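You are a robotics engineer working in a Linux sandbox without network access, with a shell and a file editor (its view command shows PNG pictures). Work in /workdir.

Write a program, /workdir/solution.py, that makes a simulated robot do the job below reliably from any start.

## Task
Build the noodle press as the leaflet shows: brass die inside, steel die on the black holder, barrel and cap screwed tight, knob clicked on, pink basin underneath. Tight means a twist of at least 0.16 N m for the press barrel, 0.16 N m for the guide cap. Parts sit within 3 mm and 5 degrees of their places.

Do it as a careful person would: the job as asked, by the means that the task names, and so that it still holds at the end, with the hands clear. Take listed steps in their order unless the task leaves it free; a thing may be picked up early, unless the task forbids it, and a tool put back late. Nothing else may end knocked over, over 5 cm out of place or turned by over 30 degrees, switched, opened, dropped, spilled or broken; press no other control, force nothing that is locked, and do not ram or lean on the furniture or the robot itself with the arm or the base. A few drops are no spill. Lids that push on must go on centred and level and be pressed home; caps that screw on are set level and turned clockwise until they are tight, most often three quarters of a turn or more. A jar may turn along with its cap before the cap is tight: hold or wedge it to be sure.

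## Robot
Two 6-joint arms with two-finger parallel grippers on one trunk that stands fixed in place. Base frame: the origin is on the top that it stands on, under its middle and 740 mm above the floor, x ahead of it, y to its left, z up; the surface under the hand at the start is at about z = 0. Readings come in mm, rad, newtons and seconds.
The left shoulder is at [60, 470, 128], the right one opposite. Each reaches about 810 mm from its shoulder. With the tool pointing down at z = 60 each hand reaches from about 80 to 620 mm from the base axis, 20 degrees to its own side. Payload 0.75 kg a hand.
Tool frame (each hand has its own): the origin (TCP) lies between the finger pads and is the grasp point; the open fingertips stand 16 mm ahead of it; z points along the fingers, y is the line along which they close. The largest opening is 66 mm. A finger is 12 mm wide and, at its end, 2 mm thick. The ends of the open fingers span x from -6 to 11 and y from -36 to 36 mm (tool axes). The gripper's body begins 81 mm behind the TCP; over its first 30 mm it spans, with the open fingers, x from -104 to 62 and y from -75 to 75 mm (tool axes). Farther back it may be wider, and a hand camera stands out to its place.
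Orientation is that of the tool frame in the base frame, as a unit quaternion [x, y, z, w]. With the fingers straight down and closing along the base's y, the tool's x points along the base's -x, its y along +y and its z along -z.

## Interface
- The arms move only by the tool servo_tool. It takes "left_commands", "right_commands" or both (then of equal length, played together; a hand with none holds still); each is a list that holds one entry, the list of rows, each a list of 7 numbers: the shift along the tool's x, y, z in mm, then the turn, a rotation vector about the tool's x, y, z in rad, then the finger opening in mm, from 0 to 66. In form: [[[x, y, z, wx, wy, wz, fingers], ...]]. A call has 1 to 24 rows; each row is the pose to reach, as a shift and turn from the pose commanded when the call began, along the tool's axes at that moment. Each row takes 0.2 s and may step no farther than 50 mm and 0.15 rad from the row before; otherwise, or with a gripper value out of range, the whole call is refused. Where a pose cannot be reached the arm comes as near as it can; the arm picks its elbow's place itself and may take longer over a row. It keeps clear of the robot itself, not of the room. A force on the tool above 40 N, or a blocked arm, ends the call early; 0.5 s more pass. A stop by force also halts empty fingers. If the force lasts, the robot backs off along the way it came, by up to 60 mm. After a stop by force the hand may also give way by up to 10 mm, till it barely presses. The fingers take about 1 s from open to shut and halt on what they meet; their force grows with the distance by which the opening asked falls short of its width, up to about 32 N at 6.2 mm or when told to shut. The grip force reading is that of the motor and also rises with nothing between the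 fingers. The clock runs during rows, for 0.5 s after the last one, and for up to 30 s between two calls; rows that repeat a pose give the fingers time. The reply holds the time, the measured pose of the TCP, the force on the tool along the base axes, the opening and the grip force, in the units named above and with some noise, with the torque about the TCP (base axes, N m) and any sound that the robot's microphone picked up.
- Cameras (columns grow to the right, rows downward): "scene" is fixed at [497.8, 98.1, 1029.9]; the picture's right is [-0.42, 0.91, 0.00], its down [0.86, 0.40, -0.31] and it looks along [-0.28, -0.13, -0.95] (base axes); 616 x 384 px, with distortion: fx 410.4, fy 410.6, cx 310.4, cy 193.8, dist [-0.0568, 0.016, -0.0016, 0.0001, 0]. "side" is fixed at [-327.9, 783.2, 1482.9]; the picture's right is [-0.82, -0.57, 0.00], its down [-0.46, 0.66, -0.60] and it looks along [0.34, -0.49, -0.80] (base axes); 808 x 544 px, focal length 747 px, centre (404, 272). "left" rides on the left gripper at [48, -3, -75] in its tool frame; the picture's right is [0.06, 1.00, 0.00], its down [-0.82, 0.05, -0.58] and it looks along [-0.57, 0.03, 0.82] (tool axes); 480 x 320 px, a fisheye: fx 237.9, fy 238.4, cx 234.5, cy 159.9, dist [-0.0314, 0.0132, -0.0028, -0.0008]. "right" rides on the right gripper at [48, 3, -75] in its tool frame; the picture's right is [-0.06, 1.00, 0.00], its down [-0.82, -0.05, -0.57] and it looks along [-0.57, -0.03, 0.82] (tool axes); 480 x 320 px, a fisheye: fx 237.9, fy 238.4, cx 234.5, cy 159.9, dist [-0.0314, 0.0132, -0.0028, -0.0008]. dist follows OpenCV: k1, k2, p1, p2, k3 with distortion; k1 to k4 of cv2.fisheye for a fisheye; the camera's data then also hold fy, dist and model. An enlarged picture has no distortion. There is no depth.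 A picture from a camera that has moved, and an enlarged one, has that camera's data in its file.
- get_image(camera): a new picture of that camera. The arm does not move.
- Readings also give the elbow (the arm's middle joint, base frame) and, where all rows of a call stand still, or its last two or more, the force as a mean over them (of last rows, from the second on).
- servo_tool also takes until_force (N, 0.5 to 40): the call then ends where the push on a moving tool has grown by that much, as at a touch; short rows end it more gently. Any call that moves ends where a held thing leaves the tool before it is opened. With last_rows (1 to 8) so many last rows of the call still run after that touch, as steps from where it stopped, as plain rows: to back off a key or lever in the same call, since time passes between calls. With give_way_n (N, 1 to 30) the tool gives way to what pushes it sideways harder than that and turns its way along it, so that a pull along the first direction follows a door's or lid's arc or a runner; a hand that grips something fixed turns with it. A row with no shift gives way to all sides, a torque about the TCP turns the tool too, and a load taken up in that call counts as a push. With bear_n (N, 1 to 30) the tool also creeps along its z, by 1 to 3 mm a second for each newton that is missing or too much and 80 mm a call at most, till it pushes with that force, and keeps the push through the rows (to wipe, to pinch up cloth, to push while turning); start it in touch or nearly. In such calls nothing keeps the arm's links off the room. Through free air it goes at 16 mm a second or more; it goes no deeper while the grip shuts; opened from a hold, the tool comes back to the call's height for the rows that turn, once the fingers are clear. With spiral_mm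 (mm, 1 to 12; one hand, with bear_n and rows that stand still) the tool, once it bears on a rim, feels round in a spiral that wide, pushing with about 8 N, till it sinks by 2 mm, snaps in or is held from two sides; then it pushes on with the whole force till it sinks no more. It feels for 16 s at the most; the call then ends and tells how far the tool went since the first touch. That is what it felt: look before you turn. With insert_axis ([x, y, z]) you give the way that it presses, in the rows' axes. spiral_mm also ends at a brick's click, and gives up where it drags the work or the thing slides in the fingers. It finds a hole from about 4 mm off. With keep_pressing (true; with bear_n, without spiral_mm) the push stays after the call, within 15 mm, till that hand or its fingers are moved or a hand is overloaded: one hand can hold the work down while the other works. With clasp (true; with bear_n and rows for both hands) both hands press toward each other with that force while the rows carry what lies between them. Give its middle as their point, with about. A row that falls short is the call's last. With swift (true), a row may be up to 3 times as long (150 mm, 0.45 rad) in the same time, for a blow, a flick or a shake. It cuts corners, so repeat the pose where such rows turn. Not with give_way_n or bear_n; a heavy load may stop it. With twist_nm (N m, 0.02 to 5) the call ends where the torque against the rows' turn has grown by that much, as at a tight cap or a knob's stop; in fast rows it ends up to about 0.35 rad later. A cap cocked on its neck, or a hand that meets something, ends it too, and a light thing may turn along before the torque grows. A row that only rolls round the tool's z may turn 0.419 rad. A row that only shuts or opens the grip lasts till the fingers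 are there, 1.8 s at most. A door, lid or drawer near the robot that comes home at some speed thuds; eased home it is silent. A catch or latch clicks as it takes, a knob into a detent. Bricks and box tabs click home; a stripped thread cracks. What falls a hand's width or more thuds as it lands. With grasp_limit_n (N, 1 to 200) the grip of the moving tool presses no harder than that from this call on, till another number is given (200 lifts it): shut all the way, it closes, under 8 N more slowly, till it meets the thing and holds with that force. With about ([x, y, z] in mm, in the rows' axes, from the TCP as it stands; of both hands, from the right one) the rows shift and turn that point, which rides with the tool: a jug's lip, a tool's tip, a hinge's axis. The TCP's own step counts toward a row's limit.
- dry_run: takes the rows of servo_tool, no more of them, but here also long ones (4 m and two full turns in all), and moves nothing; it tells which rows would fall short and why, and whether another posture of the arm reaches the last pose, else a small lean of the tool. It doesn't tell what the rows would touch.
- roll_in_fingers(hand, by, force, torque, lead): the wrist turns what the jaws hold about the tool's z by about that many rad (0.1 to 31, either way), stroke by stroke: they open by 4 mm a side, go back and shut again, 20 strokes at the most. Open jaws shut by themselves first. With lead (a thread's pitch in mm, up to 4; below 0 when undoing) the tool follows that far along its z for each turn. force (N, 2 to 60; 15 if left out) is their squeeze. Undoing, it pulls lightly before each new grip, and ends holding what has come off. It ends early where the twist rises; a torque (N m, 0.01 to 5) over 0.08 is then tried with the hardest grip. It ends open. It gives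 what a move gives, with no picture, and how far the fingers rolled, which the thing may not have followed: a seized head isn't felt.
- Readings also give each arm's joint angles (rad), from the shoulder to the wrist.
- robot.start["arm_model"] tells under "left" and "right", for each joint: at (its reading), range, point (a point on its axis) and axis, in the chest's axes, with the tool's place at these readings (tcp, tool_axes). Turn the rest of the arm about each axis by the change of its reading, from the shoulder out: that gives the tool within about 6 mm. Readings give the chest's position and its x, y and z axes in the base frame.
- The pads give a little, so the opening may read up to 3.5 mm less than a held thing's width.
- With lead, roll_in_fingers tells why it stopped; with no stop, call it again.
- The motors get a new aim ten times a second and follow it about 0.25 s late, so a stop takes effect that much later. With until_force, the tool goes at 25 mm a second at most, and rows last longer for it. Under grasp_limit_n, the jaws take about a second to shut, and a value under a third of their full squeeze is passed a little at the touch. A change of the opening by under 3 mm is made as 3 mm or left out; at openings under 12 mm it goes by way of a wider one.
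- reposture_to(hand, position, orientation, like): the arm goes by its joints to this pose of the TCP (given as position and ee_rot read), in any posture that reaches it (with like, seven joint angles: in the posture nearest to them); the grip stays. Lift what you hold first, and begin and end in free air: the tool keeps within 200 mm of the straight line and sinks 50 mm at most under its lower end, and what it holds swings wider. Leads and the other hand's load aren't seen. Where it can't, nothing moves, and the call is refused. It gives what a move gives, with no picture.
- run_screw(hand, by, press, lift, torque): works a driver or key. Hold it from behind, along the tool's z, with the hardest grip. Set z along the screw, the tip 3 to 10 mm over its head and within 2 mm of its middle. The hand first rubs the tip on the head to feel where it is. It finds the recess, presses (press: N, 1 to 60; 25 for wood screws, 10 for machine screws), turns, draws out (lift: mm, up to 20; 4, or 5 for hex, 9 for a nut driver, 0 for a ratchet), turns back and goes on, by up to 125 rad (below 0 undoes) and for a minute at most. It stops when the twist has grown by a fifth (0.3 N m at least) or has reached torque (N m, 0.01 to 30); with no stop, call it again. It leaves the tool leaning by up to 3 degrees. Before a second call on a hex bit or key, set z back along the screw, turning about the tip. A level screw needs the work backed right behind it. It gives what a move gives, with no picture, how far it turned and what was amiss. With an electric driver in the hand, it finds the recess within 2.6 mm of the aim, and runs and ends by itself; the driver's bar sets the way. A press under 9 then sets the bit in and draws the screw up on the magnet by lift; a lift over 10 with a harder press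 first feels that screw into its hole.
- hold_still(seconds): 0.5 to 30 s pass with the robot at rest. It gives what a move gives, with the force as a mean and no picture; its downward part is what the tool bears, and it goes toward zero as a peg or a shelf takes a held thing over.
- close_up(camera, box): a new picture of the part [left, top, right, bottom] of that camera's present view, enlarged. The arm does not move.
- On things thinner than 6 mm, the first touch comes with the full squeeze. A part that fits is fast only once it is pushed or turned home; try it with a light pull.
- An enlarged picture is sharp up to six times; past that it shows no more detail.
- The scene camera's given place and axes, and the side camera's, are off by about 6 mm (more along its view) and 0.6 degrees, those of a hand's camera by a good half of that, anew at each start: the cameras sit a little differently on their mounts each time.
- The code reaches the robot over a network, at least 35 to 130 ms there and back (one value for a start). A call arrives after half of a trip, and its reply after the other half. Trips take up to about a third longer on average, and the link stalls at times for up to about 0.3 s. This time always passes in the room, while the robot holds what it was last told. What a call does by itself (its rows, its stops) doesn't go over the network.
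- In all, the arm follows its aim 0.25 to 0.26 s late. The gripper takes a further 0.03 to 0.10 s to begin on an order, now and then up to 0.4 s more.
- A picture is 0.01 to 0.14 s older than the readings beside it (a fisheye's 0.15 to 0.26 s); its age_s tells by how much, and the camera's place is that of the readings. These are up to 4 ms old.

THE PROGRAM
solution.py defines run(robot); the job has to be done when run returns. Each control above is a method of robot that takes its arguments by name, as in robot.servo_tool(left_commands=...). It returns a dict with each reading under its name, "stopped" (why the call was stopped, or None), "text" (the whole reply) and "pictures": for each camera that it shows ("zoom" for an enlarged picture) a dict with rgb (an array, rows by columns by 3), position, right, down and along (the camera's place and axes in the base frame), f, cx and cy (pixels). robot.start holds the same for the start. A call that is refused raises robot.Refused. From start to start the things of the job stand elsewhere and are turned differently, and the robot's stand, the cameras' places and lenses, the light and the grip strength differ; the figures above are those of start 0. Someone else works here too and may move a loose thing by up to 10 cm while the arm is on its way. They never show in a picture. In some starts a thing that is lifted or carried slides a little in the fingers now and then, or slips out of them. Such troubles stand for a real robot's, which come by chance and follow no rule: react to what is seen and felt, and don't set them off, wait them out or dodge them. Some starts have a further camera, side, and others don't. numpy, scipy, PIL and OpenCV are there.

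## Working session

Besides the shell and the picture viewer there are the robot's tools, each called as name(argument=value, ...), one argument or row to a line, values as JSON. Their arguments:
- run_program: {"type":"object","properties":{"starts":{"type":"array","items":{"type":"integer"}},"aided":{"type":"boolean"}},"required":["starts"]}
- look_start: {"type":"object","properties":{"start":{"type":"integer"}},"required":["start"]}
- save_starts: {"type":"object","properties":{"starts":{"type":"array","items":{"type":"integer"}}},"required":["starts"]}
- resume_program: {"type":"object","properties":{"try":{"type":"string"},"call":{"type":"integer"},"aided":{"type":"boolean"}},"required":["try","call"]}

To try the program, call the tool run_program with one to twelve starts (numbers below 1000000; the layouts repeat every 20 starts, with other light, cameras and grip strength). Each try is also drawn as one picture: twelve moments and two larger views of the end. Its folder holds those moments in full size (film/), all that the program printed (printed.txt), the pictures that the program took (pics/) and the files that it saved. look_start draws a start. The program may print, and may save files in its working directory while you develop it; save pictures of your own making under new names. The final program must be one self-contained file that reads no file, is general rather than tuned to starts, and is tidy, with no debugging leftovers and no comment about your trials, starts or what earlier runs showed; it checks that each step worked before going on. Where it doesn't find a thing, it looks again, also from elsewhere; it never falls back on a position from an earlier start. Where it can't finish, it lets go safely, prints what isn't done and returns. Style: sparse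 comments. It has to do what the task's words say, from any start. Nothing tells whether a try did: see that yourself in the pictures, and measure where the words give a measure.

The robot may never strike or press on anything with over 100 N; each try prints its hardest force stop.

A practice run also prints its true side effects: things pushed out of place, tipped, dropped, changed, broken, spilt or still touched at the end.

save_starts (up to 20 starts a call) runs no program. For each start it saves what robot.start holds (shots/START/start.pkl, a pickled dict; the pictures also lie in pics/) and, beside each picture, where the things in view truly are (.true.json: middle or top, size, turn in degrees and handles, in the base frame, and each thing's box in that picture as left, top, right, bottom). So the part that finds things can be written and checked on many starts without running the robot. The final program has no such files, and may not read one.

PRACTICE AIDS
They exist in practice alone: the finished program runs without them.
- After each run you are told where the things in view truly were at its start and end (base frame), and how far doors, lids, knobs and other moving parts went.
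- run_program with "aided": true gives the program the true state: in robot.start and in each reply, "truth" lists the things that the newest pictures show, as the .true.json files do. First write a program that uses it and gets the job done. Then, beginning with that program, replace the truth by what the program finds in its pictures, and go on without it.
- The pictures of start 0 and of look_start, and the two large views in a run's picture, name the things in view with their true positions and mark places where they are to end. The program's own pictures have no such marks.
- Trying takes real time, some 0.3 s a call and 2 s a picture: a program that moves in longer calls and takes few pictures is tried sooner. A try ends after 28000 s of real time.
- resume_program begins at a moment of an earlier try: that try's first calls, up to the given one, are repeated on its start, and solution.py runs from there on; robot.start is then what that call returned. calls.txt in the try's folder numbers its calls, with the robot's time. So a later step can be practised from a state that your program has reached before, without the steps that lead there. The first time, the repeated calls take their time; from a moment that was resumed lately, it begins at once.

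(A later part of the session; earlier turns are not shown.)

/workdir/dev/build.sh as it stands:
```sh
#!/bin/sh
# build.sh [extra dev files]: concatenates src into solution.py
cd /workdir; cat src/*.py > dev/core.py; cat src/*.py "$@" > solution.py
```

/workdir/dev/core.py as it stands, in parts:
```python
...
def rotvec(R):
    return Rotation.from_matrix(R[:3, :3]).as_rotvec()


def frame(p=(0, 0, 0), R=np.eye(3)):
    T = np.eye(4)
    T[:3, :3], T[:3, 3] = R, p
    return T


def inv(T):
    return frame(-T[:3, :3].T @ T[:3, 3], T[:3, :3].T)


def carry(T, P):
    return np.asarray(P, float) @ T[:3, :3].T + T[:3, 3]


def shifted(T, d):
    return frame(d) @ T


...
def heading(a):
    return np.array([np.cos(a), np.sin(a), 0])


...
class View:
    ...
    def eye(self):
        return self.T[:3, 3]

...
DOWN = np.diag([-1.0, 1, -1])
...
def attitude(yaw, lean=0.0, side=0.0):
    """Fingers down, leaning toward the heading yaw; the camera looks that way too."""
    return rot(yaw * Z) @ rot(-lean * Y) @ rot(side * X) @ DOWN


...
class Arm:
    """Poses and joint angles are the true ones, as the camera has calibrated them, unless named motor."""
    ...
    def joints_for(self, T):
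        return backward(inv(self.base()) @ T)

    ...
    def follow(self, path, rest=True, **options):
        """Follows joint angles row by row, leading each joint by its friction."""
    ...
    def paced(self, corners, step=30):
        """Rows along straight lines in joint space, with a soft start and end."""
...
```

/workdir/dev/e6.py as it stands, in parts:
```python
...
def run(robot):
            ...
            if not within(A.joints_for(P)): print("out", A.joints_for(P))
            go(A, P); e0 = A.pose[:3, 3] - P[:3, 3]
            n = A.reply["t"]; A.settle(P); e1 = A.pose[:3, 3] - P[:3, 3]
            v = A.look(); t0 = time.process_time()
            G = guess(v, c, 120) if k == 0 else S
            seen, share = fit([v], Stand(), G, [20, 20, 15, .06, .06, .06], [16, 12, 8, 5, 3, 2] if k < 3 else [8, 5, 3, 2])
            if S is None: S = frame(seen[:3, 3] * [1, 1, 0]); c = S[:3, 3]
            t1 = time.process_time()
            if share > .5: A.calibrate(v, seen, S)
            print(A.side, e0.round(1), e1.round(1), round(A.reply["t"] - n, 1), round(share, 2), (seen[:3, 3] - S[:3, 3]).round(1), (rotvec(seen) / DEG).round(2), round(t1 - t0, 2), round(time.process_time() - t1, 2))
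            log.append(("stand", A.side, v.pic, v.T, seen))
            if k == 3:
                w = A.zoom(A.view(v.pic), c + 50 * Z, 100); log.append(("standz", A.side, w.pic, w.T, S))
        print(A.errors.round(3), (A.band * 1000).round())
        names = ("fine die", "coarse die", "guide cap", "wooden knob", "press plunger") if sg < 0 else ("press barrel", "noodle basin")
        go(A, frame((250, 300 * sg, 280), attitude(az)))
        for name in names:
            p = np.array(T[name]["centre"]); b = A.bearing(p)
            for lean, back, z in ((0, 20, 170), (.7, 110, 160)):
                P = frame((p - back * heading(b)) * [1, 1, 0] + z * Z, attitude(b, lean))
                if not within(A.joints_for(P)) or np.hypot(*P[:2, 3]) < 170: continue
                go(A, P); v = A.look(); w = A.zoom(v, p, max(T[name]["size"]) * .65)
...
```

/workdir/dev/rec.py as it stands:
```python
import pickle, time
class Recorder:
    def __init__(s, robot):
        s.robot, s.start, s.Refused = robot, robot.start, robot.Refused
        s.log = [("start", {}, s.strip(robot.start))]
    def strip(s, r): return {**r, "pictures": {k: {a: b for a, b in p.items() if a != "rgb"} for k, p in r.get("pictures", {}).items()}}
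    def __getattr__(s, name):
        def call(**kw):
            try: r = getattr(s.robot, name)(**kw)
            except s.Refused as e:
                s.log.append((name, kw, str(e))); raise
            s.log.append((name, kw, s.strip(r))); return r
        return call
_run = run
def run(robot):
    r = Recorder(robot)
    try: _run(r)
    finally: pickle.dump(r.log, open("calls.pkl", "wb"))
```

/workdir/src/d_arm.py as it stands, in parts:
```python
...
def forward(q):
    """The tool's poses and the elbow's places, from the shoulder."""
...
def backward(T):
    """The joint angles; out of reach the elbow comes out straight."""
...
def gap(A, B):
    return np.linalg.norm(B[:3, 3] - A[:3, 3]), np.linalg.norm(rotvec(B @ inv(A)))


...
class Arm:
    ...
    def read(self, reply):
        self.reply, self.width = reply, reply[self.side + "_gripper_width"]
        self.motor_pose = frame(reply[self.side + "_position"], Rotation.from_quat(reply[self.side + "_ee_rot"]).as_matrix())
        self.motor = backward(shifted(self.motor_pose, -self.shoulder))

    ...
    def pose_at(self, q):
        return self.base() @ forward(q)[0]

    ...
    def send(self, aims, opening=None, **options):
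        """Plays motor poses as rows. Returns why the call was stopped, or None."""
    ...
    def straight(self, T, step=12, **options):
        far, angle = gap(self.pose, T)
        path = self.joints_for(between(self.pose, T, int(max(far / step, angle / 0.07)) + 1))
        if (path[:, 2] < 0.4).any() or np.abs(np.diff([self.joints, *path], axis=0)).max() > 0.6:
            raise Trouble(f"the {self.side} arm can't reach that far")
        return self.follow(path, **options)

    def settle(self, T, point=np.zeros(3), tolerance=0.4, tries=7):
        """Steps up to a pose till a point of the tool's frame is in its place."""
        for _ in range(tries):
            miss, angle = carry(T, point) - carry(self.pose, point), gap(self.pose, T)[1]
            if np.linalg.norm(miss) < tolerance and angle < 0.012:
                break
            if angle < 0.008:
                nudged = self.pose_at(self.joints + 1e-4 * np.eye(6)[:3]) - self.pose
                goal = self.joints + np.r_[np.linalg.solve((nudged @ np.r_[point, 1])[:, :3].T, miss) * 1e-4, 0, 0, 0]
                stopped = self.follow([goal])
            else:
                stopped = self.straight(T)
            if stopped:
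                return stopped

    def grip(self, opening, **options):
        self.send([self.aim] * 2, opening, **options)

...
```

View /workdir/v/a.png

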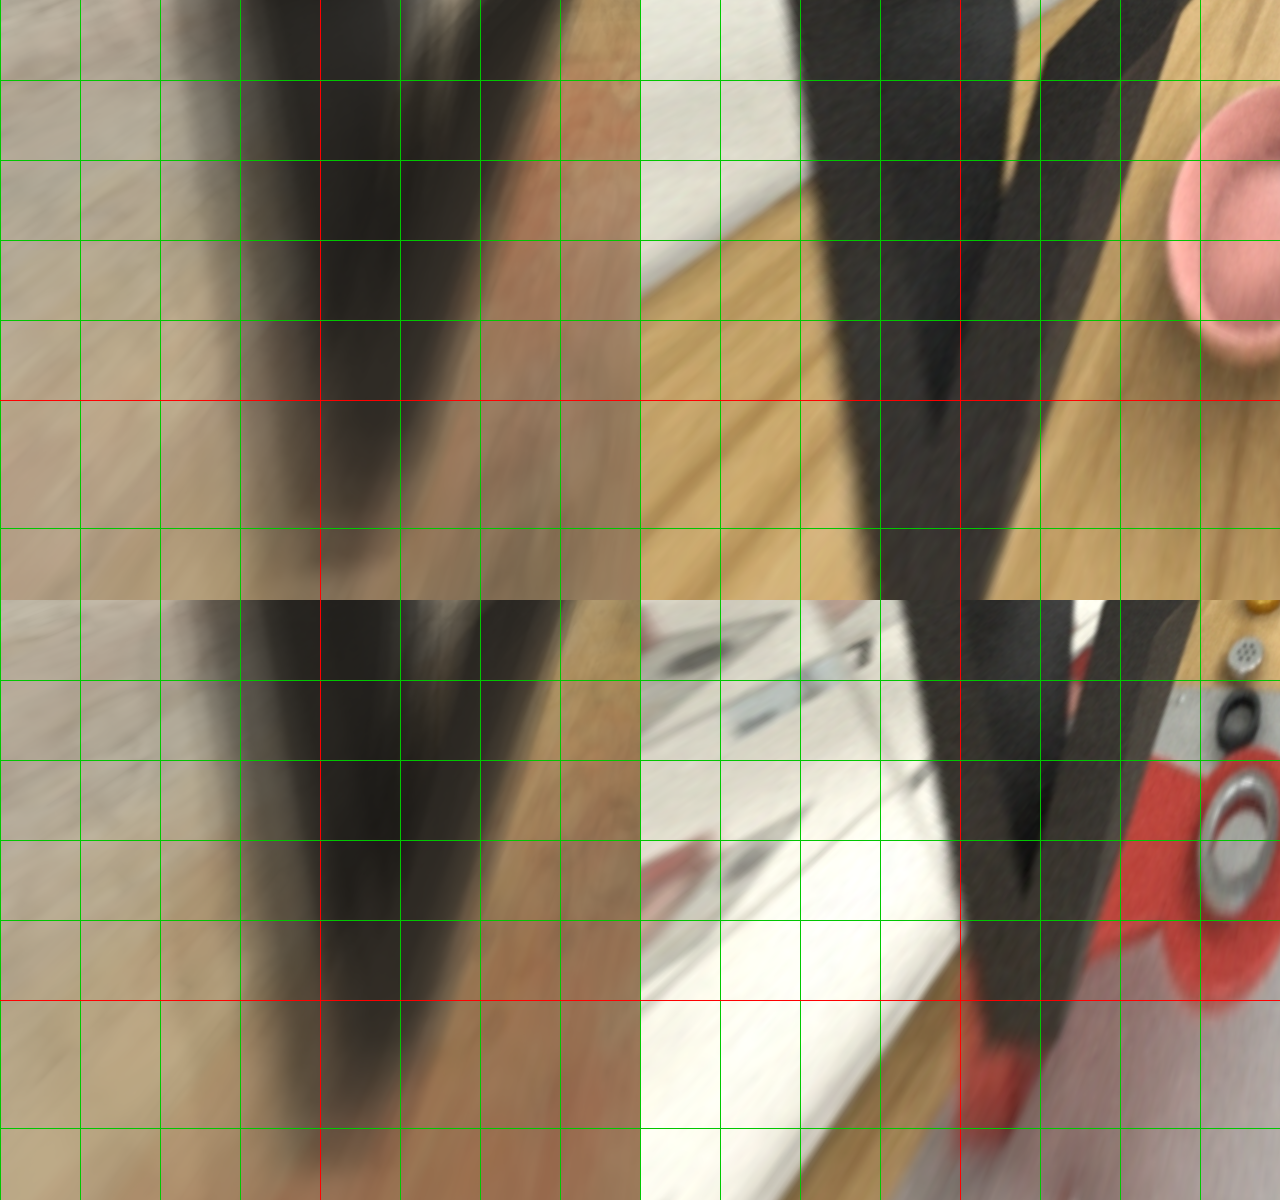

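```bash
cd /workdir && python3 - <<'E'
import re
s=open('src/d_arm.py').read()
a=s.index("    def settle("); b=s.index("    def grip(")
s=s[:a]+'''    def settle(self, T, point=np.zeros(3), across=0.5, height=1.5, tries=8):
        """Steps up to a pose till a point of the tool's frame is in its place. The wrist, which has
        the least friction, takes the last steps."""
        for _ in range(tries):
            miss, angle = carry(T, point) - carry(self.pose, point), gap(self.pose, T)[1]
            aside = np.hypot(*miss[:2])
            if aside < across and abs(miss[2]) < height and angle < 0.025:
                break
            if aside < 2.2 and abs(miss[2]) < height and angle < 0.016:
                J = ((self.pose_at(self.joints + 1e-4 * np.eye(6)[3:5]) - self.pose) @ np.r_[point, 1])[:, :2] / 1e-4
                step = np.linalg.solve(J @ J.T + 900 * np.eye(2), J @ miss[:2])
                aim = backward(shifted(self.aim, -self.shoulder)) + np.r_[0, 0, 0, step, 0]
                stopped = self.send([shifted(forward(aim)[0], self.shoulder)] * 2)
            else:
                stopped = self.straight(T)
            if stopped:
                return stopped

'''+s[b:]
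open('src/d_arm.py','w').write(s)
s=open('dev/e6.py').read()
s=s.replace("print(A.errors.round(3), (A.band * 1000).round())","pass").replace("            print(A.side, e0","            if 0: print(A.side, e0")
s=s.replace("            if share > .5: A.calibrate","            print(np.hypot(*e1[:2]).round(1), round(A.reply['t'] - n), round(share, 2), end=' | ')\n            if share > .5: A.calibrate")
open('dev/e6.py','w').write(s)
E
dev/build.sh dev/e6.py dev/rec.py
```

```text
(no output)
```

run_program(
  starts=[2,4,7,10,13,19],
  aided=true,
)

```text
start 2: the program crashed; ended at 67 s after 46 calls; force stops 0; side effects: none; picture: runs/015_start2/film.png
truly, at the start (base frame, mm): noodle basin middle [166.0, 277.0, 24.0], turned 54.0 degrees; fine die middle [237.0, -256.0, 8.0], turned -46.0 degrees; coarse die middle [195.0, -329.0, 8.0], turned 96.0 degrees; press plunger middle [395.0, -408.0, 63.0], turned -138.0 degrees; press barrel middle [355.0, 160.0, 27.0], turned -172.0 degrees; guide cap middle [361.0, -208.0, 11.0], turned -104.0 degrees; wooden knob middle [186.0, -160.0, 18.0], turned 131.0 degrees; leaflet middle [531.0, 10.0, 133.0], turned -90.0 degrees
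truly, at the end (base frame, mm): noodle basin middle [166.0, 277.0, 24.0], turned 54.0 degrees; fine die middle [237.0, -256.0, 8.0], turned -46.0 degrees; coarse die middle [195.0, -329.0, 8.0], turned 96.0 degrees; press plunger middle [395.0, -408.0, 63.0], turned -138.0 degrees; press barrel middle [355.0, 160.0, 27.0], turned -172.0 degrees; guide cap middle [361.0, -208.0, 11.0], turned -104.0 degrees; wooden knob middle [186.0, -160.0, 18.0], turned 131.0 degrees; leaflet middle [531.0, 10.0, 133.0], turned -90.0 degrees
0.3 1 0.9 | 0.2 7 0.97 | 0.6 8 0.87 | 0.2 3 0.92 | 0.9 8 0.96 | Traceback (most recent call last):
  File "<frozen runpy>", line 203, in _run_module_as_main
  File "<frozen runpy>", line 88, in _run_code
  File "solution.py", line 686, in run
    try: _run(r)
         ~~~~^^^
  File "solution.py", line 643, in run
    n = A.reply["t"]; A.settle(P); e1 = A.pose[:3, 3] - P[:3, 3]
                      ~~~~~~~~^^^
  File "solution.py", line 596, in settle
    stopped = self.straight(T)
  File "solution.py", line 580, in straight
    return self.follow(path, **options)
           ~~~~~~~~~~~^^^^^^^^^^^^^^^^^
  File "solution.py", line 553, in follow
    stopped = self.send(aims[:22], **options)
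  File "solution.py", line 535, in send
    reply = self.robot.servo_tool(**{self.side + "_commands": [rows]}, **options)
  File "solution.py", line 678, in call
    try: r = getattr(s.robot, name)(**kw)
             ~~~~~~~~~~~~~~~~~~~~~~^^^^^^
           ~~~~~~~~~~~~^^
Refused: row 1 steps farther than a row can; nothing moved

start 4: the program ran to its end; ended at 185 s after 140 calls; force stops 0; side effects: none; picture: runs/015_start4/film.png
truly, at the start (base frame, mm): noodle basin middle [314.0, 367.0, 24.0], turned 6.0 degrees; fine die middle [516.0, -264.0, 8.0], turned 95.0 degrees; coarse die middle [365.0, -159.0, 8.0], turned -118.0 degrees; press plunger middle [212.0, -371.0, 63.0], turned 83.0 degrees; press barrel middle [205.0, 166.0, 27.0], turned -1.0 degrees; guide cap middle [368.0, -259.0, 11.0], turned -41.0 degrees; wooden knob middle [146.0, -261.0, 18.0], turned -63.0 degrees; leaflet middle [573.0, -4.0, 133.0], turned -93.0 degrees
truly, at the end (base frame, mm): noodle basin middle [314.0, 367.0, 24.0], turned 6.0 degrees; fine die middle [516.0, -264.0, 8.0], turned 95.0 degrees; coarse die middle [365.0, -159.0, 8.0], turned -118.0 degrees; press plunger middle [212.0, -371.0, 63.0], turned 83.0 degrees; press barrel middle [205.0, 166.0, 27.0], turned -1.0 degrees; guide cap middle [368.0, -259.0, 11.0], turned -41.0 degrees; wooden knob middle [146.0, -261.0, 18.0], turned -63.0 degrees
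0.4 9 0.89 | 0.4 3 0.96 | 0.9 9 0.88 | 0.2 2 0.91 | 0.2 2 0.93 | 0.4 2 0.96 | 0.5 4 0.81 | 0.4 1 0.88 | 0.3 4 0.81 | 1.5 10 0.91 | 1.2 7 0.91 | 0.1 2 0.82 |

start 7: the program crashed; ended at 22 s after 10 calls; force stops 0; side effects: none; picture: runs/015_start7/film.png
truly, at the start (base frame, mm): noodle basin middle [124.0, 254.0, 24.0], turned -155.0 degrees; fine die middle [266.0, -282.0, 8.0], turned -153.0 degrees; coarse die middle [281.0, -207.0, 8.0], turned -124.0 degrees; press plunger middle [244.0, -424.0, 63.0], turned 75.0 degrees; press barrel middle [297.0, 237.0, 27.0], turned 83.0 degrees; guide cap middle [-27.0, -192.0, 11.0], turned -117.0 degrees; wooden knob middle [458.0, -292.0, 18.0], turned 67.0 degrees; leaflet middle [483.0, 33.0, 133.0], turned -91.0 degrees
truly, at the end (base frame, mm): noodle basin middle [124.0, 254.0, 24.0], turned -155.0 degrees; fine die middle [266.0, -282.0, 8.0], turned -153.0 degrees; coarse die middle [281.0, -207.0, 8.0], turned -124.0 degrees; press plunger middle [244.0, -424.0, 63.0], turned 75.0 degrees; press barrel middle [297.0, 237.0, 27.0], turned 83.0 degrees; guide cap middle [-27.0, -192.0, 11.0], turned -117.0 degrees; wooden knob middle [458.0, -292.0, 18.0], turned 67.0 degrees; leaflet middle [483.0, 33.0, 133.0], turned -91.0 degrees
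0.4 2 0.93 | Traceback (most recent call last):
  File "<frozen runpy>", line 203, in _run_module_as_main
  File "<frozen runpy>", line 88, in _run_code
  File "solution.py", line 686, in run
    try: _run(r)
         ~~~~^^^
  File "solution.py", line 643, in run
    n = A.reply["t"]; A.settle(P); e1 = A.pose[:3, 3] - P[:3, 3]
                      ~~~~~~~~^^^
  File "solution.py", line 596, in settle
    stopped = self.straight(T)
  File "solution.py", line 580, in straight
    return self.follow(path, **options)
           ~~~~~~~~~~~^^^^^^^^^^^^^^^^^
  File "solution.py", line 553, in follow
    stopped = self.send(aims[:22], **options)
  File "solution.py", line 535, in send
    reply = self.robot.servo_tool(**{self.side + "_commands": [rows]}, **options)
  File "solution.py", line 678, in call
    try: r = getattr(s.robot, name)(**kw)
             ~~~~~~~~~~~~~~~~~~~~~~^^^^^^
           ~~~~~~~~~~~~^^
Refused: row 1 steps farther than a row can; nothing moved

start 10: the program crashed; ended at 27 s after 16 calls; force stops 0; side effects: none; picture: runs/015_start10/film.png
truly, at the start (base frame, mm): noodle basin middle [103.0, 213.0, 24.0], turned -13.0 degrees; fine die middle [254.0, -162.0, 8.0], turned -7.0 degrees; coarse die middle [362.0, -215.0, 8.0], turned -155.0 degrees; press plunger middle [329.0, -297.0, 63.0], turned 49.0 degrees; press barrel middle [302.0, 331.0, 27.0], turned -160.0 degrees; guide cap middle [173.0, -222.0, 11.0], turned 142.0 degrees; wooden knob middle [227.0, -350.0, 18.0], turned 125.0 degrees; leaflet middle [481.0, 60.0, 133.0], turned -90.0 degrees
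truly, at the end (base frame, mm): noodle basin middle [103.0, 213.0, 24.0], turned -13.0 degrees; fine die middle [254.0, -162.0, 8.0], turned -7.0 degrees; coarse die middle [362.0, -215.0, 8.0], turned -155.0 degrees; press plunger middle [329.0, -297.0, 63.0], turned 49.0 degrees; press barrel middle [302.0, 331.0, 27.0], turned -160.0 degrees; guide cap middle [173.0, -222.0, 11.0], turned 142.0 degrees; wooden knob middle [227.0, -350.0, 18.0], turned 125.0 degrees; leaflet middle [481.0, 60.0, 133.0], turned -90.0 degrees
0.7 8 0.96 | out [1.38563767 0.70251992 0.45258086 0.         1.98649187 0.85060682]
Traceback (most recent call last):
  File "solution.py", line 686, in run
    try: _run(r)
         ~~~~^^^
  File "solution.py", line 643, in run
    n = A.reply["t"]; A.settle(P); e1 = A.pose[:3, 3] - P[:3, 3]
                      ~~~~~~~~^^^
  File "solution.py", line 596, in settle
    stopped = self.straight(T)
  File "solution.py", line 580, in straight
    return self.follow(path, **options)
           ~~~~~~~~~~~^^^^^^^^^^^^^^^^^
  File "solution.py", line 553, in follow
    stopped = self.send(aims[:22], **options)
  File "solution.py", line 535, in send
    reply = self.robot.servo_tool(**{self.side + "_commands": [rows]}, **options)
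  File "solution.py", line 678, in call
    try: r = getattr(s.robot, name)(**kw)
             ~~~~~~~~~~~~~~~~~~~~~~^^^^^^
Refused: row 1 steps farther than a row can; nothing moved

start 13: the program crashed; ended at 21 s after 8 calls; force stops 0; side effects: none; picture: runs/015_start13/film.png
truly, at the start (base frame, mm): noodle basin middle [207.0, 296.0, 24.0], turned 96.0 degrees; fine die middle [206.0, -297.0, 8.0], turned -12.0 degrees; coarse die middle [255.0, -146.0, 8.0], turned -9.0 degrees; press plunger middle [336.0, -145.0, 63.0], turned -116.0 degrees; press barrel middle [377.0, 286.0, 27.0], turned -173.0 degrees; guide cap middle [485.0, -289.0, 11.0], turned 138.0 degrees; wooden knob middle [310.0, -262.0, 18.0], turned 44.0 degrees; leaflet middle [568.0, 41.0, 133.0], turned -94.0 degrees
truly, at the end (base frame, mm): noodle basin middle [207.0, 296.0, 24.0], turned 96.0 degrees; fine die middle [206.0, -297.0, 8.0], turned -12.0 degrees; coarse die middle [255.0, -146.0, 8.0], turned -9.0 degrees; press plunger middle [336.0, -145.0, 63.0], turned -116.0 degrees; press barrel middle [377.0, 286.0, 27.0], turned -173.0 degrees; guide cap middle [485.0, -289.0, 11.0], turned 138.0 degrees; wooden knob middle [310.0, -262.0, 18.0], turned 44.0 degrees; leaflet middle [568.0, 41.0, 133.0], turned -94.0 degrees
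0.2 1 0.83 | out [1.2114511  0.85990251 0.19595284 0.         2.08573731 0.82530091]
Traceback (most recent call last):
  File "solution.py", line 686, in run
    try: _run(r)
         ~~~~^^^
  File "solution.py", line 643, in run
    n = A.reply["t"]; A.settle(P); e1 = A.pose[:3, 3] - P[:3, 3]
                      ~~~~~~~~^^^
  File "solution.py", line 596, in settle
    stopped = self.straight(T)
  File "solution.py", line 579, in straight
    raise Trouble(f"the {self.side} arm can't reach that far")
<run_path>.Trouble: the right arm can't reach that far

start 19: the program ran to its end; ended at 178 s after 134 calls; force stops 0; side effects: none; picture: runs/015_start19/film.png
truly, at the start (base frame, mm): noodle basin middle [222.0, 179.0, 24.0], turned 13.0 degrees; fine die middle [415.0, -243.0, 8.0], turned -147.0 degrees; coarse die middle [290.0, -287.0, 8.0], turned 138.0 degrees; press plunger middle [511.0, -353.0, 63.0], turned 85.0 degrees; press barrel middle [465.0, 286.0, 27.0], turned -76.0 degrees; guide cap middle [304.0, -191.0, 11.0], turned 124.0 degrees; wooden knob middle [346.0, -391.0, 18.0], turned -2.0 degrees; leaflet middle [561.0, -5.0, 133.0], turned -89.0 degrees
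truly, at the end (base frame, mm): noodle basin middle [222.0, 179.0, 24.0], turned 13.0 degrees; fine die middle [415.0, -243.0, 8.0], turned -147.0 degrees; coarse die middle [290.0, -287.0, 8.0], turned 138.0 degrees; press plunger middle [511.0, -353.0, 63.0], turned 85.0 degrees; press barrel middle [465.0, 286.0, 27.0], turned -76.0 degrees; guide cap middle [304.0, -191.0, 11.0], turned 124.0 degrees; wooden knob middle [346.0, -391.0, 18.0], turned -2.0 degrees
1.8 10 0.95 | 0.1 0 0.99 | 0.3 2 0.96 | 0.6 9 0.94 | 0.5 1 0.95 | 0.2 0 0.95 | 0.5 5 0.75 | 0.4 3 0.84 | 0.1 3 0.78 | 0.1 5 0.84 | 0.4 4 0.82 | 0.5 2 0.84 |
```

```bash
cd /workdir && cat > dev/calls.py <<'E'
from util import *
d=sys.argv[1]; c=pickle.load(open(d+'/calls.pkl','rb'))
a,b=(int(sys.argv[2]),int(sys.argv[3])) if len(sys.argv)>3 else (len(c)-int(sys.argv[2]),len(c))
for i in range(a,min(b,len(c))):
    n,kw,r=c[i]
    side='left' if 'left_commands' in kw or kw.get('hand')=='left' else 'right'
    o={k:(np.round(v,2).tolist() if not isinstance(v,str) else v) for k,v in kw.items() if 'commands' not in k}
    if side+'_commands' in kw: rows=kw[side+'_commands'][0]; o['rows']=(len(rows),np.round(rows[-1],2).tolist())
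    print(i,n,side[0],o)
    if isinstance(r,str): print('   REFUSED',r); continue
    if side+'_position' in r:
        print('   t',r['t'],r[side+'_position'],'F',r[side+'_wrist_force'],'M',r[side+'_moment'],'w',r[side+'_gripper_width'],r[side+'_finger_force'],*( ['q',r[side+'_joint angles']] if 'q' in sys.argv else []))
        x=[l for l in r['text'].split('\n') if not l.startswith(('t:','left_','right_','chest','left joints','right joints'))]
        if x or r['stopped']: print('   >>',r['stopped'],'|',' / '.join(x)[:420])
    elif n=='dry_run': print('   ',r['text'][:400])
E
python3 dev/calls.py runs/015_start2 3 -- q 2>/dev/null || python3 dev/calls.py runs/015_start2 43 47 q; python3 dev/calls.py runs/015_start7 8 12 q; python3 dev/calls.py runs/015_start10 14 18 q
```

```text
43 servo_tool r {'rows': (6, [0.12, 0.68, -0.1, 0.0, -0.0, 0.0, 66.0])}
   t 64.1 [199.0, -58.5, 183.4] F [0.4, -3.0, -1.5] M [0.05, 0.02, 0.1] w 65.9 0.1 q [1.333, 0.234, 0.0, 1.424, -0.195, 1.454, 0.602]
   >> None | right hand out of reach, approached as far as the arm can: row 6 (row 6: the arm would meet the robot's body; short by 3.0 mm and 0.017 rad)
44 servo_tool r {'rows': (6, [0.12, 0.68, -0.1, 0.0, -0.0, 0.0, 66.0])}
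   t 65.3 [193.9, -53.7, 180.8] F [0.3, -5.3, -1.0] M [0.08, 0.08, 0.04] w 65.9 0.0 q [1.333, 0.237, 0.0, 1.424, -0.164, 1.436, 0.588]
   >> None | right hand out of reach, approached as far as the arm can: row 3 (row 3: the arm would meet the robot's body; short by 4.0 mm and 0.052 rad)
45 servo_tool r {'rows': (7, [0.12, 0.68, -0.1, 0.0, -0.0, 0.0, 66.0])}
   t 66.8 [186.2, -48.4, 174.9] F [-0.8, -6.3, -0.9] M [0.04, 0.01, 0.03] w 65.9 0.1 q [1.335, 0.246, 0.0, 1.431, -0.124, 1.414, 0.56]
   >> None | right hand out of reach, approached as far as the arm can: row 4 (row 4: the arm would meet the robot's body; short by 6.0 mm and 0.07 rad)
46 servo_tool r {'rows': (7, [0.12, 0.68, -0.11, 0.0, -0.0, 0.0, 66.0])}
   REFUSED row 1 steps farther than a row can; nothing moved
8 servo_tool r {'rows': (12, [-30.64, 46.19, 31.03, 0.07, -0.01, 0.7, 66.0])}
   t 20.2 [178.4, -38.3, 247.6] F [-0.4, -1.7, -0.2] M [-0.09, 0.09, 0.14] w 66.0 0.0 q [1.335, 0.33, 0.0, 1.059, -0.075, 1.758, 0.592]
   >> None | right hand out of reach, approached as far as the arm can: row 7 (row 7: the arm would meet the robot's body; short by 9.0 mm and 0.087 rad)
9 servo_tool r {'rows': (6, [0.58, 1.48, 0.3, -0.0, 0.0, -0.0, 66.0])}
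   t 21.4 [177.1, -38.0, 247.4] F [-1.8, -9.3, -5.1] M [0.07, -0.07, 0.08] w 66.0 0.0 q [1.335, 0.33, 0.0, 1.058, -0.068, 1.759, 0.534]
   >> None | right hand out of reach, approached as far as the arm can: row 3 (row 3: the arm would meet the robot's body; short by 5.0 mm and 0.052 rad)
10 servo_tool r {'rows': (7, [0.23, 1.09, 0.3, 0.0, -0.0, 0.0, 66.0])}
   REFUSED row 1 steps farther than a row can; nothing moved
14 get_image r {'camera': 'right'}
15 servo_tool r {'rows': (12, [-91.55, 74.72, 32.39, -0.01, 0.0, 0.73, 66.0])}
   t 26.6 [172.9, 8.9, 253.0] F [-3.3, -15.3, -7.8] M [0.07, 0.02, 0.1] w 65.9 0.1 q [1.335, 0.571, 0.0, 0.646, 0.012, 1.934, 0.609]
   >> None | right hand out of reach, approached as far as the arm can: row 7 (row 7: the arm would meet the robot's body; short by 18.0 mm and 0.105 rad)
16 servo_tool r {'rows': (7, [0.97, 0.78, 0.59, 0.0, 0.0, -0.0, 66.0])}
   REFUSED row 1 steps farther than a row can; nothing moved
```

```bash
cd /workdir && cat > dev/e7.py <<'E'
import re
def run(robot):
    L, R = Arm(robot, "left"), Arm(robot, "right")
    def go(A, P): 
        s = A.follow(A.paced([A.joints, A.joints_for(P)]))
        if s: print("STOP", s, A.reply["text"])
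    go(L, frame((300, 450, 300), DOWN)); go(R, frame((300, -450, 300), DOWN))
    first = True
    for A, sg in ((R, 1), (L, -1)):
      for r, z, dyaw in ((200, 30, 0), (300, 30, 0), (300, 250, 0), (400, 30, 0), (400, 250, 0), (480, 250, 0), (300, 30, 1.5), (300, 30, -1.5)):
        azs = np.arange(0.6, 2.4, 0.1) * sg
        rows = []
        for az in azs:
            D = inv(A.aim) @ frame(A.shoulder * [1, 1, 0] + r * heading(az) + z * Z, attitude(az + dyaw*sg))
            rows.append([*map(float, D[:3, 3]), *map(float, rotvec(D)), 66.])
        t = robot.dry_run(**{A.side + "_commands": [rows]})
        print(A.side, r, z, dyaw, t["text"][:700 if first else 260].replace("\n", " / ")); 
        if first: print({k: v for k, v in t.items() if k != "text"})
        first = False
E
dev/build.sh dev/e7.py dev/rec.py
```

```text
(no output)
```

run_program(
  starts=[7],
  aided=true,
)

```text
start 7: the program ran to its end; ended at 10 s after 18 calls; force stops 0; side effects: none; picture: runs/016_start7/film.png
truly, at the start (base frame, mm): noodle basin middle [124.0, 254.0, 24.0], turned -155.0 degrees; fine die middle [266.0, -282.0, 8.0], turned -153.0 degrees; coarse die middle [281.0, -207.0, 8.0], turned -124.0 degrees; press plunger middle [244.0, -424.0, 63.0], turned 75.0 degrees; press barrel middle [297.0, 237.0, 27.0], turned 83.0 degrees; guide cap middle [-27.0, -192.0, 11.0], turned -117.0 degrees; wooden knob middle [458.0, -292.0, 18.0], turned 67.0 degrees; leaflet middle [483.0, 33.0, 133.0], turned -91.0 degrees
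truly, at the end (base frame, mm): noodle basin middle [124.0, 254.0, 24.0], turned -155.0 degrees; fine die middle [266.0, -282.0, 8.0], turned -153.0 degrees; coarse die middle [281.0, -207.0, 8.0], turned -124.0 degrees; press plunger middle [244.0, -424.0, 63.0], turned 75.0 degrees; press barrel middle [297.0, 237.0, 27.0], turned 83.0 degrees; guide cap middle [-27.0, -192.0, 11.0], turned -117.0 degrees; wooden knob middle [458.0, -292.0, 18.0], turned 67.0 degrees
 9, 10, 11, 12, 13, 14, 15, 16, 17, 18 (row 9: the arm would meet the robot's body; short by 28.0 mm and 0.07 rad; no clear posture reaches the last pose from here)
right 480 250 0 right hand would fall short: row 9, 10, 11, 12, 13, 14, 15, 16, 17, 18 (row 9: the arm would meet the robot's body; short by 29.0 mm and 0.07 rad; no clear posture reaches the last pose from here)
right 300 30 1.5 right hand would fall short: row 9, 10, 11, 12, 13, 14, 15, 16, 17, 18 (row 9: the arm would meet the robot's body; short by 19.0 mm and 0.07 rad; no clear posture reaches the last pose from here)
right 300 30 -1.5 right hand would fall short: row 9, 10, 11, 12, 13, 14, 15, 16, 17, 18 (row 9: the arm would meet the robot's body; short by 17.0 mm and 0.052 rad; no clear posture reaches the last pose from here)
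left 200 30 0 left hand would fall short: row 9, 10, 11, 12, 13, 14, 15, 16, 17, 18 (row 9: the arm would meet the robot's body; short by 12.0 mm and 0.07 rad; no clear posture reaches the last pose from here)
left 300 30 0 left hand would fall short: row 9, 10, 11, 12, 13, 14, 15, 16, 17, 18 (row 9: the arm would meet the robot's body; short by 17.0 mm and 0.052 rad; no clear posture reaches the last pose from here)
left 300 250 0 left hand would fall short: row 9, 10, 11, 12, 13, 14, 15, 16, 17, 18 (row 9: the arm would meet the robot's body; short by 19.0 mm and 0.07 rad; no clear posture reaches the last pose from here)
left 400 30 0 left hand would fall short: row 9, 10, 11, 12, 13, 14, 15, 16, 17, 18 (row 9: the arm would meet the robot's body; short by 23.0 mm and 0.052 rad; no clear posture reaches the last pose from here)
left 400 250 0 left hand would fall short: row 9, 10, 11, 12, 13, 14, 15, 16, 17, 18 (row 9: the arm would meet the robot's body; short by 27.0 mm and 0.07 rad; no clear posture reaches the last pose from here)
left 480 250 0 left hand would fall short: row 9, 10, 11, 12, 13, 14, 15, 16, 17, 18 (row 9: the arm would meet the robot's body; short by 27.0 mm and 0.052 rad; no clear posture reaches the last pose from here)
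left 300 30 1.5 left hand would fall short: row 9, 10, 11, 12, 13, 14, 15, 16, 17, 18 (row 9: the arm would meet the robot's body; short by 19.0 mm and 0.07 rad; no clear posture reaches the last pose from here)
left 300 30 -1.5 left hand would fall short: row 9, 10, 11, 12, 13, 14, 15, 16, 17, 18 (row 9: the arm would meet the robot's body; short by 17.0 mm and 0.052 rad; no clear posture reaches the last pose from here)
```

```bash
cd /workdir && head -3 runs/016_start7/printed.txt | cut -c1-600; cat > dev/e7.py <<'E'
import re
def run(robot):
    L, R = Arm(robot, "left"), Arm(robot, "right")
    def go(A, P): 
        s = A.follow(A.paced([A.joints, A.joints_for(P)]))
        if s: print("STOP", s, A.reply["text"])
    A = R
    def test(P):
        D = inv(A.aim) @ P
        t = robot.dry_run(**{A.side + "_commands": [[[*map(float, D[:3, 3]), *map(float, rotvec(D)), 66.]]]})
        print(P[:3, 3].round(), A.joints_for(P).round(2), t["text"][20:260].replace("\n", " / "))
    for k in range(2):
        for p in ((75, -27, 60), (108, -89, 20), (-27, -192, 20), (37, -164, 100), (160, 0, 200))[:5 - 2 * k]:
            for yaw in (0, 1.5): test(frame(p, attitude(yaw)))
        go(L, frame((300, 450, 300), DOWN)); go(R, frame((300, -450, 300), DOWN))
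    for az in (-.5, -1, -1.5, -2, -2.5, 2.2, 2.6): test(frame(A.shoulder + 300 * heading(az), attitude(az)))
E
dev/build.sh dev/e7.py dev/rec.py
```

```text
right 200 30 0 right hand would fall short: row 9, 10, 11, 12, 13, 14, 15, 16, 17, 18 (row 9: the arm would meet the robot's body; short by 12.0 mm and 0.07 rad; no clear posture reaches the last pose from here)
{'stopped': None, 'right hand would fall short': "row 9, 10, 11, 12, 13, 14, 15, 16, 17, 18 (row 9: the arm would meet the robot's body; short by 12.0 mm and 0.07 rad; no clear posture reaches the last pose from here)", 'truth': [{'name': 'noodle basin', 'centre': [124.0, 254.0, 24.0], 'size': [140.0, 136.0, 47.0], 'yaw': -155.0, 'tilt': 0, 'foot_top_z': [0.0, 47.0]}, {'name': 'fine die', 'centre': [266.0, -282.0, 8.0], 'size': [42.0, 42.0, 15.0], 'yaw': -153.0, 'tilt': 0, 'foot_top_z': [0.0, 15.0]}, {'name': 'coarse die', 'centre': [281.0, -207.0, 8.0], 'size': [42.0, 42.0, 15.0], 'yaw': -124
right 300 30 0 right hand would fall short: row 9, 10, 11, 12, 13, 14, 15, 16, 17, 18 (row 9: the arm would meet the robot's body; short by 17.0 mm and 0.052 rad; no clear posture reaches the last pose from here)
```

run_program(
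  starts=[7],
  aided=true,
)

```text
start 7: the program ran to its end; ended at 15 s after 27 calls; force stops 0; side effects: none; picture: runs/017_start7/film.png
truly, at the start (base frame, mm): noodle basin middle [124.0, 254.0, 24.0], turned -155.0 degrees; fine die middle [266.0, -282.0, 8.0], turned -153.0 degrees; coarse die middle [281.0, -207.0, 8.0], turned -124.0 degrees; press plunger middle [244.0, -424.0, 63.0], turned 75.0 degrees; press barrel middle [297.0, 237.0, 27.0], turned 83.0 degrees; guide cap middle [-27.0, -192.0, 11.0], turned -117.0 degrees; wooden knob middle [458.0, -292.0, 18.0], turned 67.0 degrees; leaflet middle [483.0, 33.0, 133.0], turned -91.0 degrees
truly, at the end (base frame, mm): noodle basin middle [124.0, 254.0, 24.0], turned -155.0 degrees; fine die middle [266.0, -282.0, 8.0], turned -153.0 degrees; coarse die middle [281.0, -207.0, 8.0], turned -124.0 degrees; press plunger middle [244.0, -424.0, 63.0], turned 75.0 degrees; press barrel middle [297.0, 237.0, 27.0], turned 83.0 degrees; guide cap middle [-27.0, -192.0, 11.0], turned -117.0 degrees; wooden knob middle [458.0, -292.0, 18.0], turned 67.0 degrees
et the robot's body; short by 149.0 mm and 0.0 rad; no clear posture reaches the last pose from here; it does with the tool turned by [0.0, 0.524, 0.017] rad about the base axes)
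[ 75. -27.  60.] [1.54 0.39 1.6  0.   1.15 0.04] l short: row 1 (row 1: the arm would meet the robot's body; short by 149.0 mm and 0.419 rad; no clear posture reaches the last pose from here; it does with the tool turned by [0.035, 0.524, 0.017] rad about the base axes)
[108. -89.  20.] [1.45 0.29 1.92 0.   0.93 1.45] l short: row 1 (row 1: the arm would meet the robot's body; short by 73.0 mm and 0.0 rad; no clear posture reaches the last pose from here; it does with the tool turned by [0.0, 0.262, 0.0] rad about the base axes)
[108. -89.  20.] [ 1.45  0.29  1.92  0.    0.93 -0.05] l short: row 1 (row 1: the arm would meet the robot's body; short by 73.0 mm and 0.227 rad; no clear posture reaches the last pose from here; it does with the tool turned by [0.017, 0.262, 0.0] rad about the base axes)
[ -27. -192.   20.] [1.87 0.04 2.28 0.   0.82 1.87] l short: row 1 (row 1: the arm would meet the robot's body; short by 204.0 mm and 0.0 rad; no clear posture reaches the last pose from here)
[ -27. -192.   20.] [1.87 0.04 2.28 0.   0.82 0.37] l short: row 1 (row 1: the arm would meet the robot's body; short by 204.0 mm and 0.611 rad; no clear posture reaches the last pose from here)
[ 323. -614.  128.] [-0.5  -0.13  2.06  0.    1.21 -0.  ] h
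[ 222. -722.  128.] [-1.   -0.13  2.06  0.    1.21 -0.  ] h
[  81. -769.  128.] [-1.5  -0.13  2.06  0.    1.21  0.  ] l short: row 1 (row 1: the arm would meet the robot's body; short by 141.0 mm and 0.506 rad; no clear posture reaches the last pose from here)
[ -65. -743.  128.] [-2.   -0.13  2.06  0.    1.21  0.  ] l short: row 1 (row 1: the arm would meet the robot's body; short by 256.0 mm and 1.03 rad; no clear posture reaches the last pose from here)
[-180. -650.  128.] [-2.5  -0.13  2.06  0.    1.21  0.  ] l short: row 1 (row 1: the arm would meet the robot's body; short by 315.0 mm and 1.449 rad; no clear posture reaches the last pose from here)
[-117. -227.  128.] [ 2.2  -0.13  2.06  0.    1.21  0.  ] l short: row 1 (row 1: the arm would meet the robot's body; short by 254.0 mm and 1.117 rad; no clear posture reaches the last pose from here)
[-197. -315.  128.] [ 2.6  -0.13  2.06  0.    1.21  0.  ] l short: row 1 (row 1: the arm would meet the robot's body; short by 305.0 mm and 1.466 rad; no clear posture reaches the last pose from here)
```

```bash
cd /workdir && cat runs/017_start7/printed.txt | head -14
```

```text
[ 75. -27.  60.] [1.54 0.39 1.6  0.   1.15 1.54] l short: row 1 (row 1: the arm would meet the robot's body; short by 106.0 mm and 0.0 rad; no clear posture reaches the last pose from here; it does with the tool turned by [0.0, 0.524, 0.017] rad about the base axes)
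[ 75. -27.  60.] [1.54 0.39 1.6  0.   1.15 0.04] l short: row 1 (row 1: the arm would meet the robot's body; short by 102.0 mm and 0.401 rad; no clear posture reaches the last pose from here; it does with the tool turned by [0.035, 0.524, 0.017] rad about the base axes)
[108. -89.  20.] [1.45 0.29 1.92 0.   0.93 1.45] l short: row 1 (row 1: the arm would meet the robot's body; short by 54.0 mm and 0.0 rad; no clear posture reaches the last pose from here; it does with the tool turned by [0.0, 0.262, 0.0] rad about the base axes)
[108. -89.  20.] [ 1.45  0.29  1.92  0.    0.93 -0.05] l short: row 1 (row 1: the arm would meet the robot's body; short by 52.0 mm and 0.227 rad; no clear posture reaches the last pose from here; it does with the tool turned by [0.017, 0.262, 0.0] rad about the base axes)
[ -27. -192.   20.] [1.87 0.04 2.28 0.   0.82 1.87] l short: row 1 (row 1: the arm would meet the robot's body; short by 180.0 mm and 0.0 rad; no clear posture reaches the last pose from here)
[ -27. -192.   20.] [1.87 0.04 2.28 0.   0.82 0.37] l short: row 1 (row 1: the arm would meet the robot's body; short by 180.0 mm and 0.576 rad; no clear posture reaches the last pose from here)
[  37. -164.  100.] [ 1.65 -0.07  2.1   0.    1.12  1.65] l short: row 1 (row 1: the arm would meet the robot's body; short by 107.0 mm and 0.0 rad; no clear posture reaches the last pose from here; it does with the tool turned by [0.0, 0.524, 0.017] rad about the base axes)
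[  37. -164.  100.] [ 1.65 -0.07  2.1   0.    1.12  0.15] l short: row 1 (row 1: the arm would meet the robot's body; short by 105.0 mm and 0.419 rad; no clear posture reaches the last pose from here; it does with the tool turned by [0.035, 0.524, 0.017] rad about the base axes)
[160.   0. 200.] [1.36 0.44 1.05 0.   1.66 1.36] l short: row 1 (row 1: the arm would meet the robot's body; short by 17.0 mm and 0.0 rad; no clear posture reaches the last pose from here; it does with the tool turned by [0.0, 0.262, 0.0] rad about the base axes)
[160.   0. 200.] [ 1.36  0.44  1.05  0.    1.66 -0.14] l short: row 1 (row 1: the arm would meet the robot's body; short by 13.0 mm and 0.07 rad; no clear posture reaches the last pose from here; it does with the tool turned by [0.017, 0.262, 0.0] rad about the base axes)
[ 75. -27.  60.] [1.54 0.39 1.6  0.   1.15 1.54] l short: row 1 (row 1: the arm would meet the robot's body; short by 149.0 mm and 0.0 rad; no clear posture reaches the last pose from here; it does with the tool turned by [0.0, 0.524, 0.017] rad about the base axes)
[ 75. -27.  60.] [1.54 0.39 1.6  0.   1.15 0.04] l short: row 1 (row 1: the arm would meet the robot's body; short by 149.0 mm and 0.419 rad; no clear posture reaches the last pose from here; it does with the tool turned by [0.035, 0.524, 0.017] rad about the base axes)
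[108. -89.  20.] [1.45 0.29 1.92 0.   0.93 1.45] l short: row 1 (row 1: the arm would meet the robot's body; short by 73.0 mm and 0.0 rad; no clear posture reaches the last pose from here; it does with the tool turned by [0.0, 0.262, 0.0] rad about the base axes)
[108. -89.  20.] [ 1.45  0.29  1.92  0.    0.93 -0.05] l short: row 1 (row 1: the arm would meet the robot's body; short by 73.0 mm and 0.227 rad; no clear posture reaches the last pose from here; it does with the tool turned by [0.017, 0.262, 0.0] rad about the base axes)
```

```bash
cd /workdir
cat > dev/t4.py <<'E'
from util import *
L={}
for s in range(20,40):
    T,log=pickle.load(open(glob.glob(f'runs/00[78]_start{s}/log.pkl')[0],'rb')); L[s-20]=T
    out=[]
    for n,t in T.items():
        p=np.array(t['centre']); sg=1 if p[1]<0 else -1
        if n=='leaflet': continue
        d=p[:2]-[60,-470*sg]; az=np.arctan2(d[1],d[0])*sg; r=np.hypot(*d)
        if az>1.25: out.append(f"{n} {p[:2]} az {az:.2f} lean {np.degrees(np.arcsin(min(1,r*np.sin(az-1.31)/200))):.0f}")
        if r<190: out.append(f"{n} near r={r:.0f}")
    print(s-20,len(T),out)
pickle.dump(L,open('dev/layouts.pkl','wb'))
E
python3 dev/t4.py
```

```text
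0 8 ['fine die [108. -89.] az 1.45 lean 15', 'press plunger [  37. -164.] az 1.65 lean 30']
1 8 ['noodle basin [ 68. 272.] az 1.53 lean 13', 'fine die [ 98. -94.] az 1.47 lean 18', 'coarse die [ 17. -91.] az 1.68 lean 44', 'press plunger [   0. -189.] az 1.78 lean 41']
2 8 []
3 8 []
4 8 ['press plunger near r=181']
5 8 ['noodle basin [  1. 266.] az 1.85 lean 33', 'fine die near r=137', 'coarse die [ 107. -188.] az 1.41 lean 8', 'wooden knob near r=169']
6 8 ['press plunger [ 105. -122.] az 1.44 lean 13']
7 8 ['noodle basin [124. 254.] az 1.28 lean -2', 'press plunger near r=190', 'guide cap [ -27. -192.] az 1.87 lean 51']
8 8 ['noodle basin [174.  69.] az 1.29 lean -2']
9 8 ['wooden knob [  14. -226.] az 1.76 lean 32']
10 8 ['noodle basin [103. 213.] az 1.41 lean 7']
11 8 ['noodle basin [125. 164.] az 1.36 lean 5', 'coarse die [  77. -129.] az 1.52 lean 21']
12 8 ['noodle basin [153. 157.] az 1.28 lean -3']
13 8 []
14 8 ['fine die [ 169. -135.] az 1.26 lean -5', 'press plunger [  73. -218.] az 1.52 lean 15']
15 8 []
16 8 ['coarse die [ 140. -156.] az 1.32 lean 1', 'press plunger near r=185']
17 8 ['noodle basin [113. 184.] az 1.39 lean 6', 'wooden knob [ 146. -130.] az 1.32 lean 1']
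18 8 ['noodle basin [ 44. 263.] az 1.65 lean 20', 'fine die [ 114. -103.] az 1.42 lean 12', 'coarse die [  27. -122.] az 1.67 lean 37', 'wooden knob [  50. -252.] az 1.62 lean 19']
19 8 []
```

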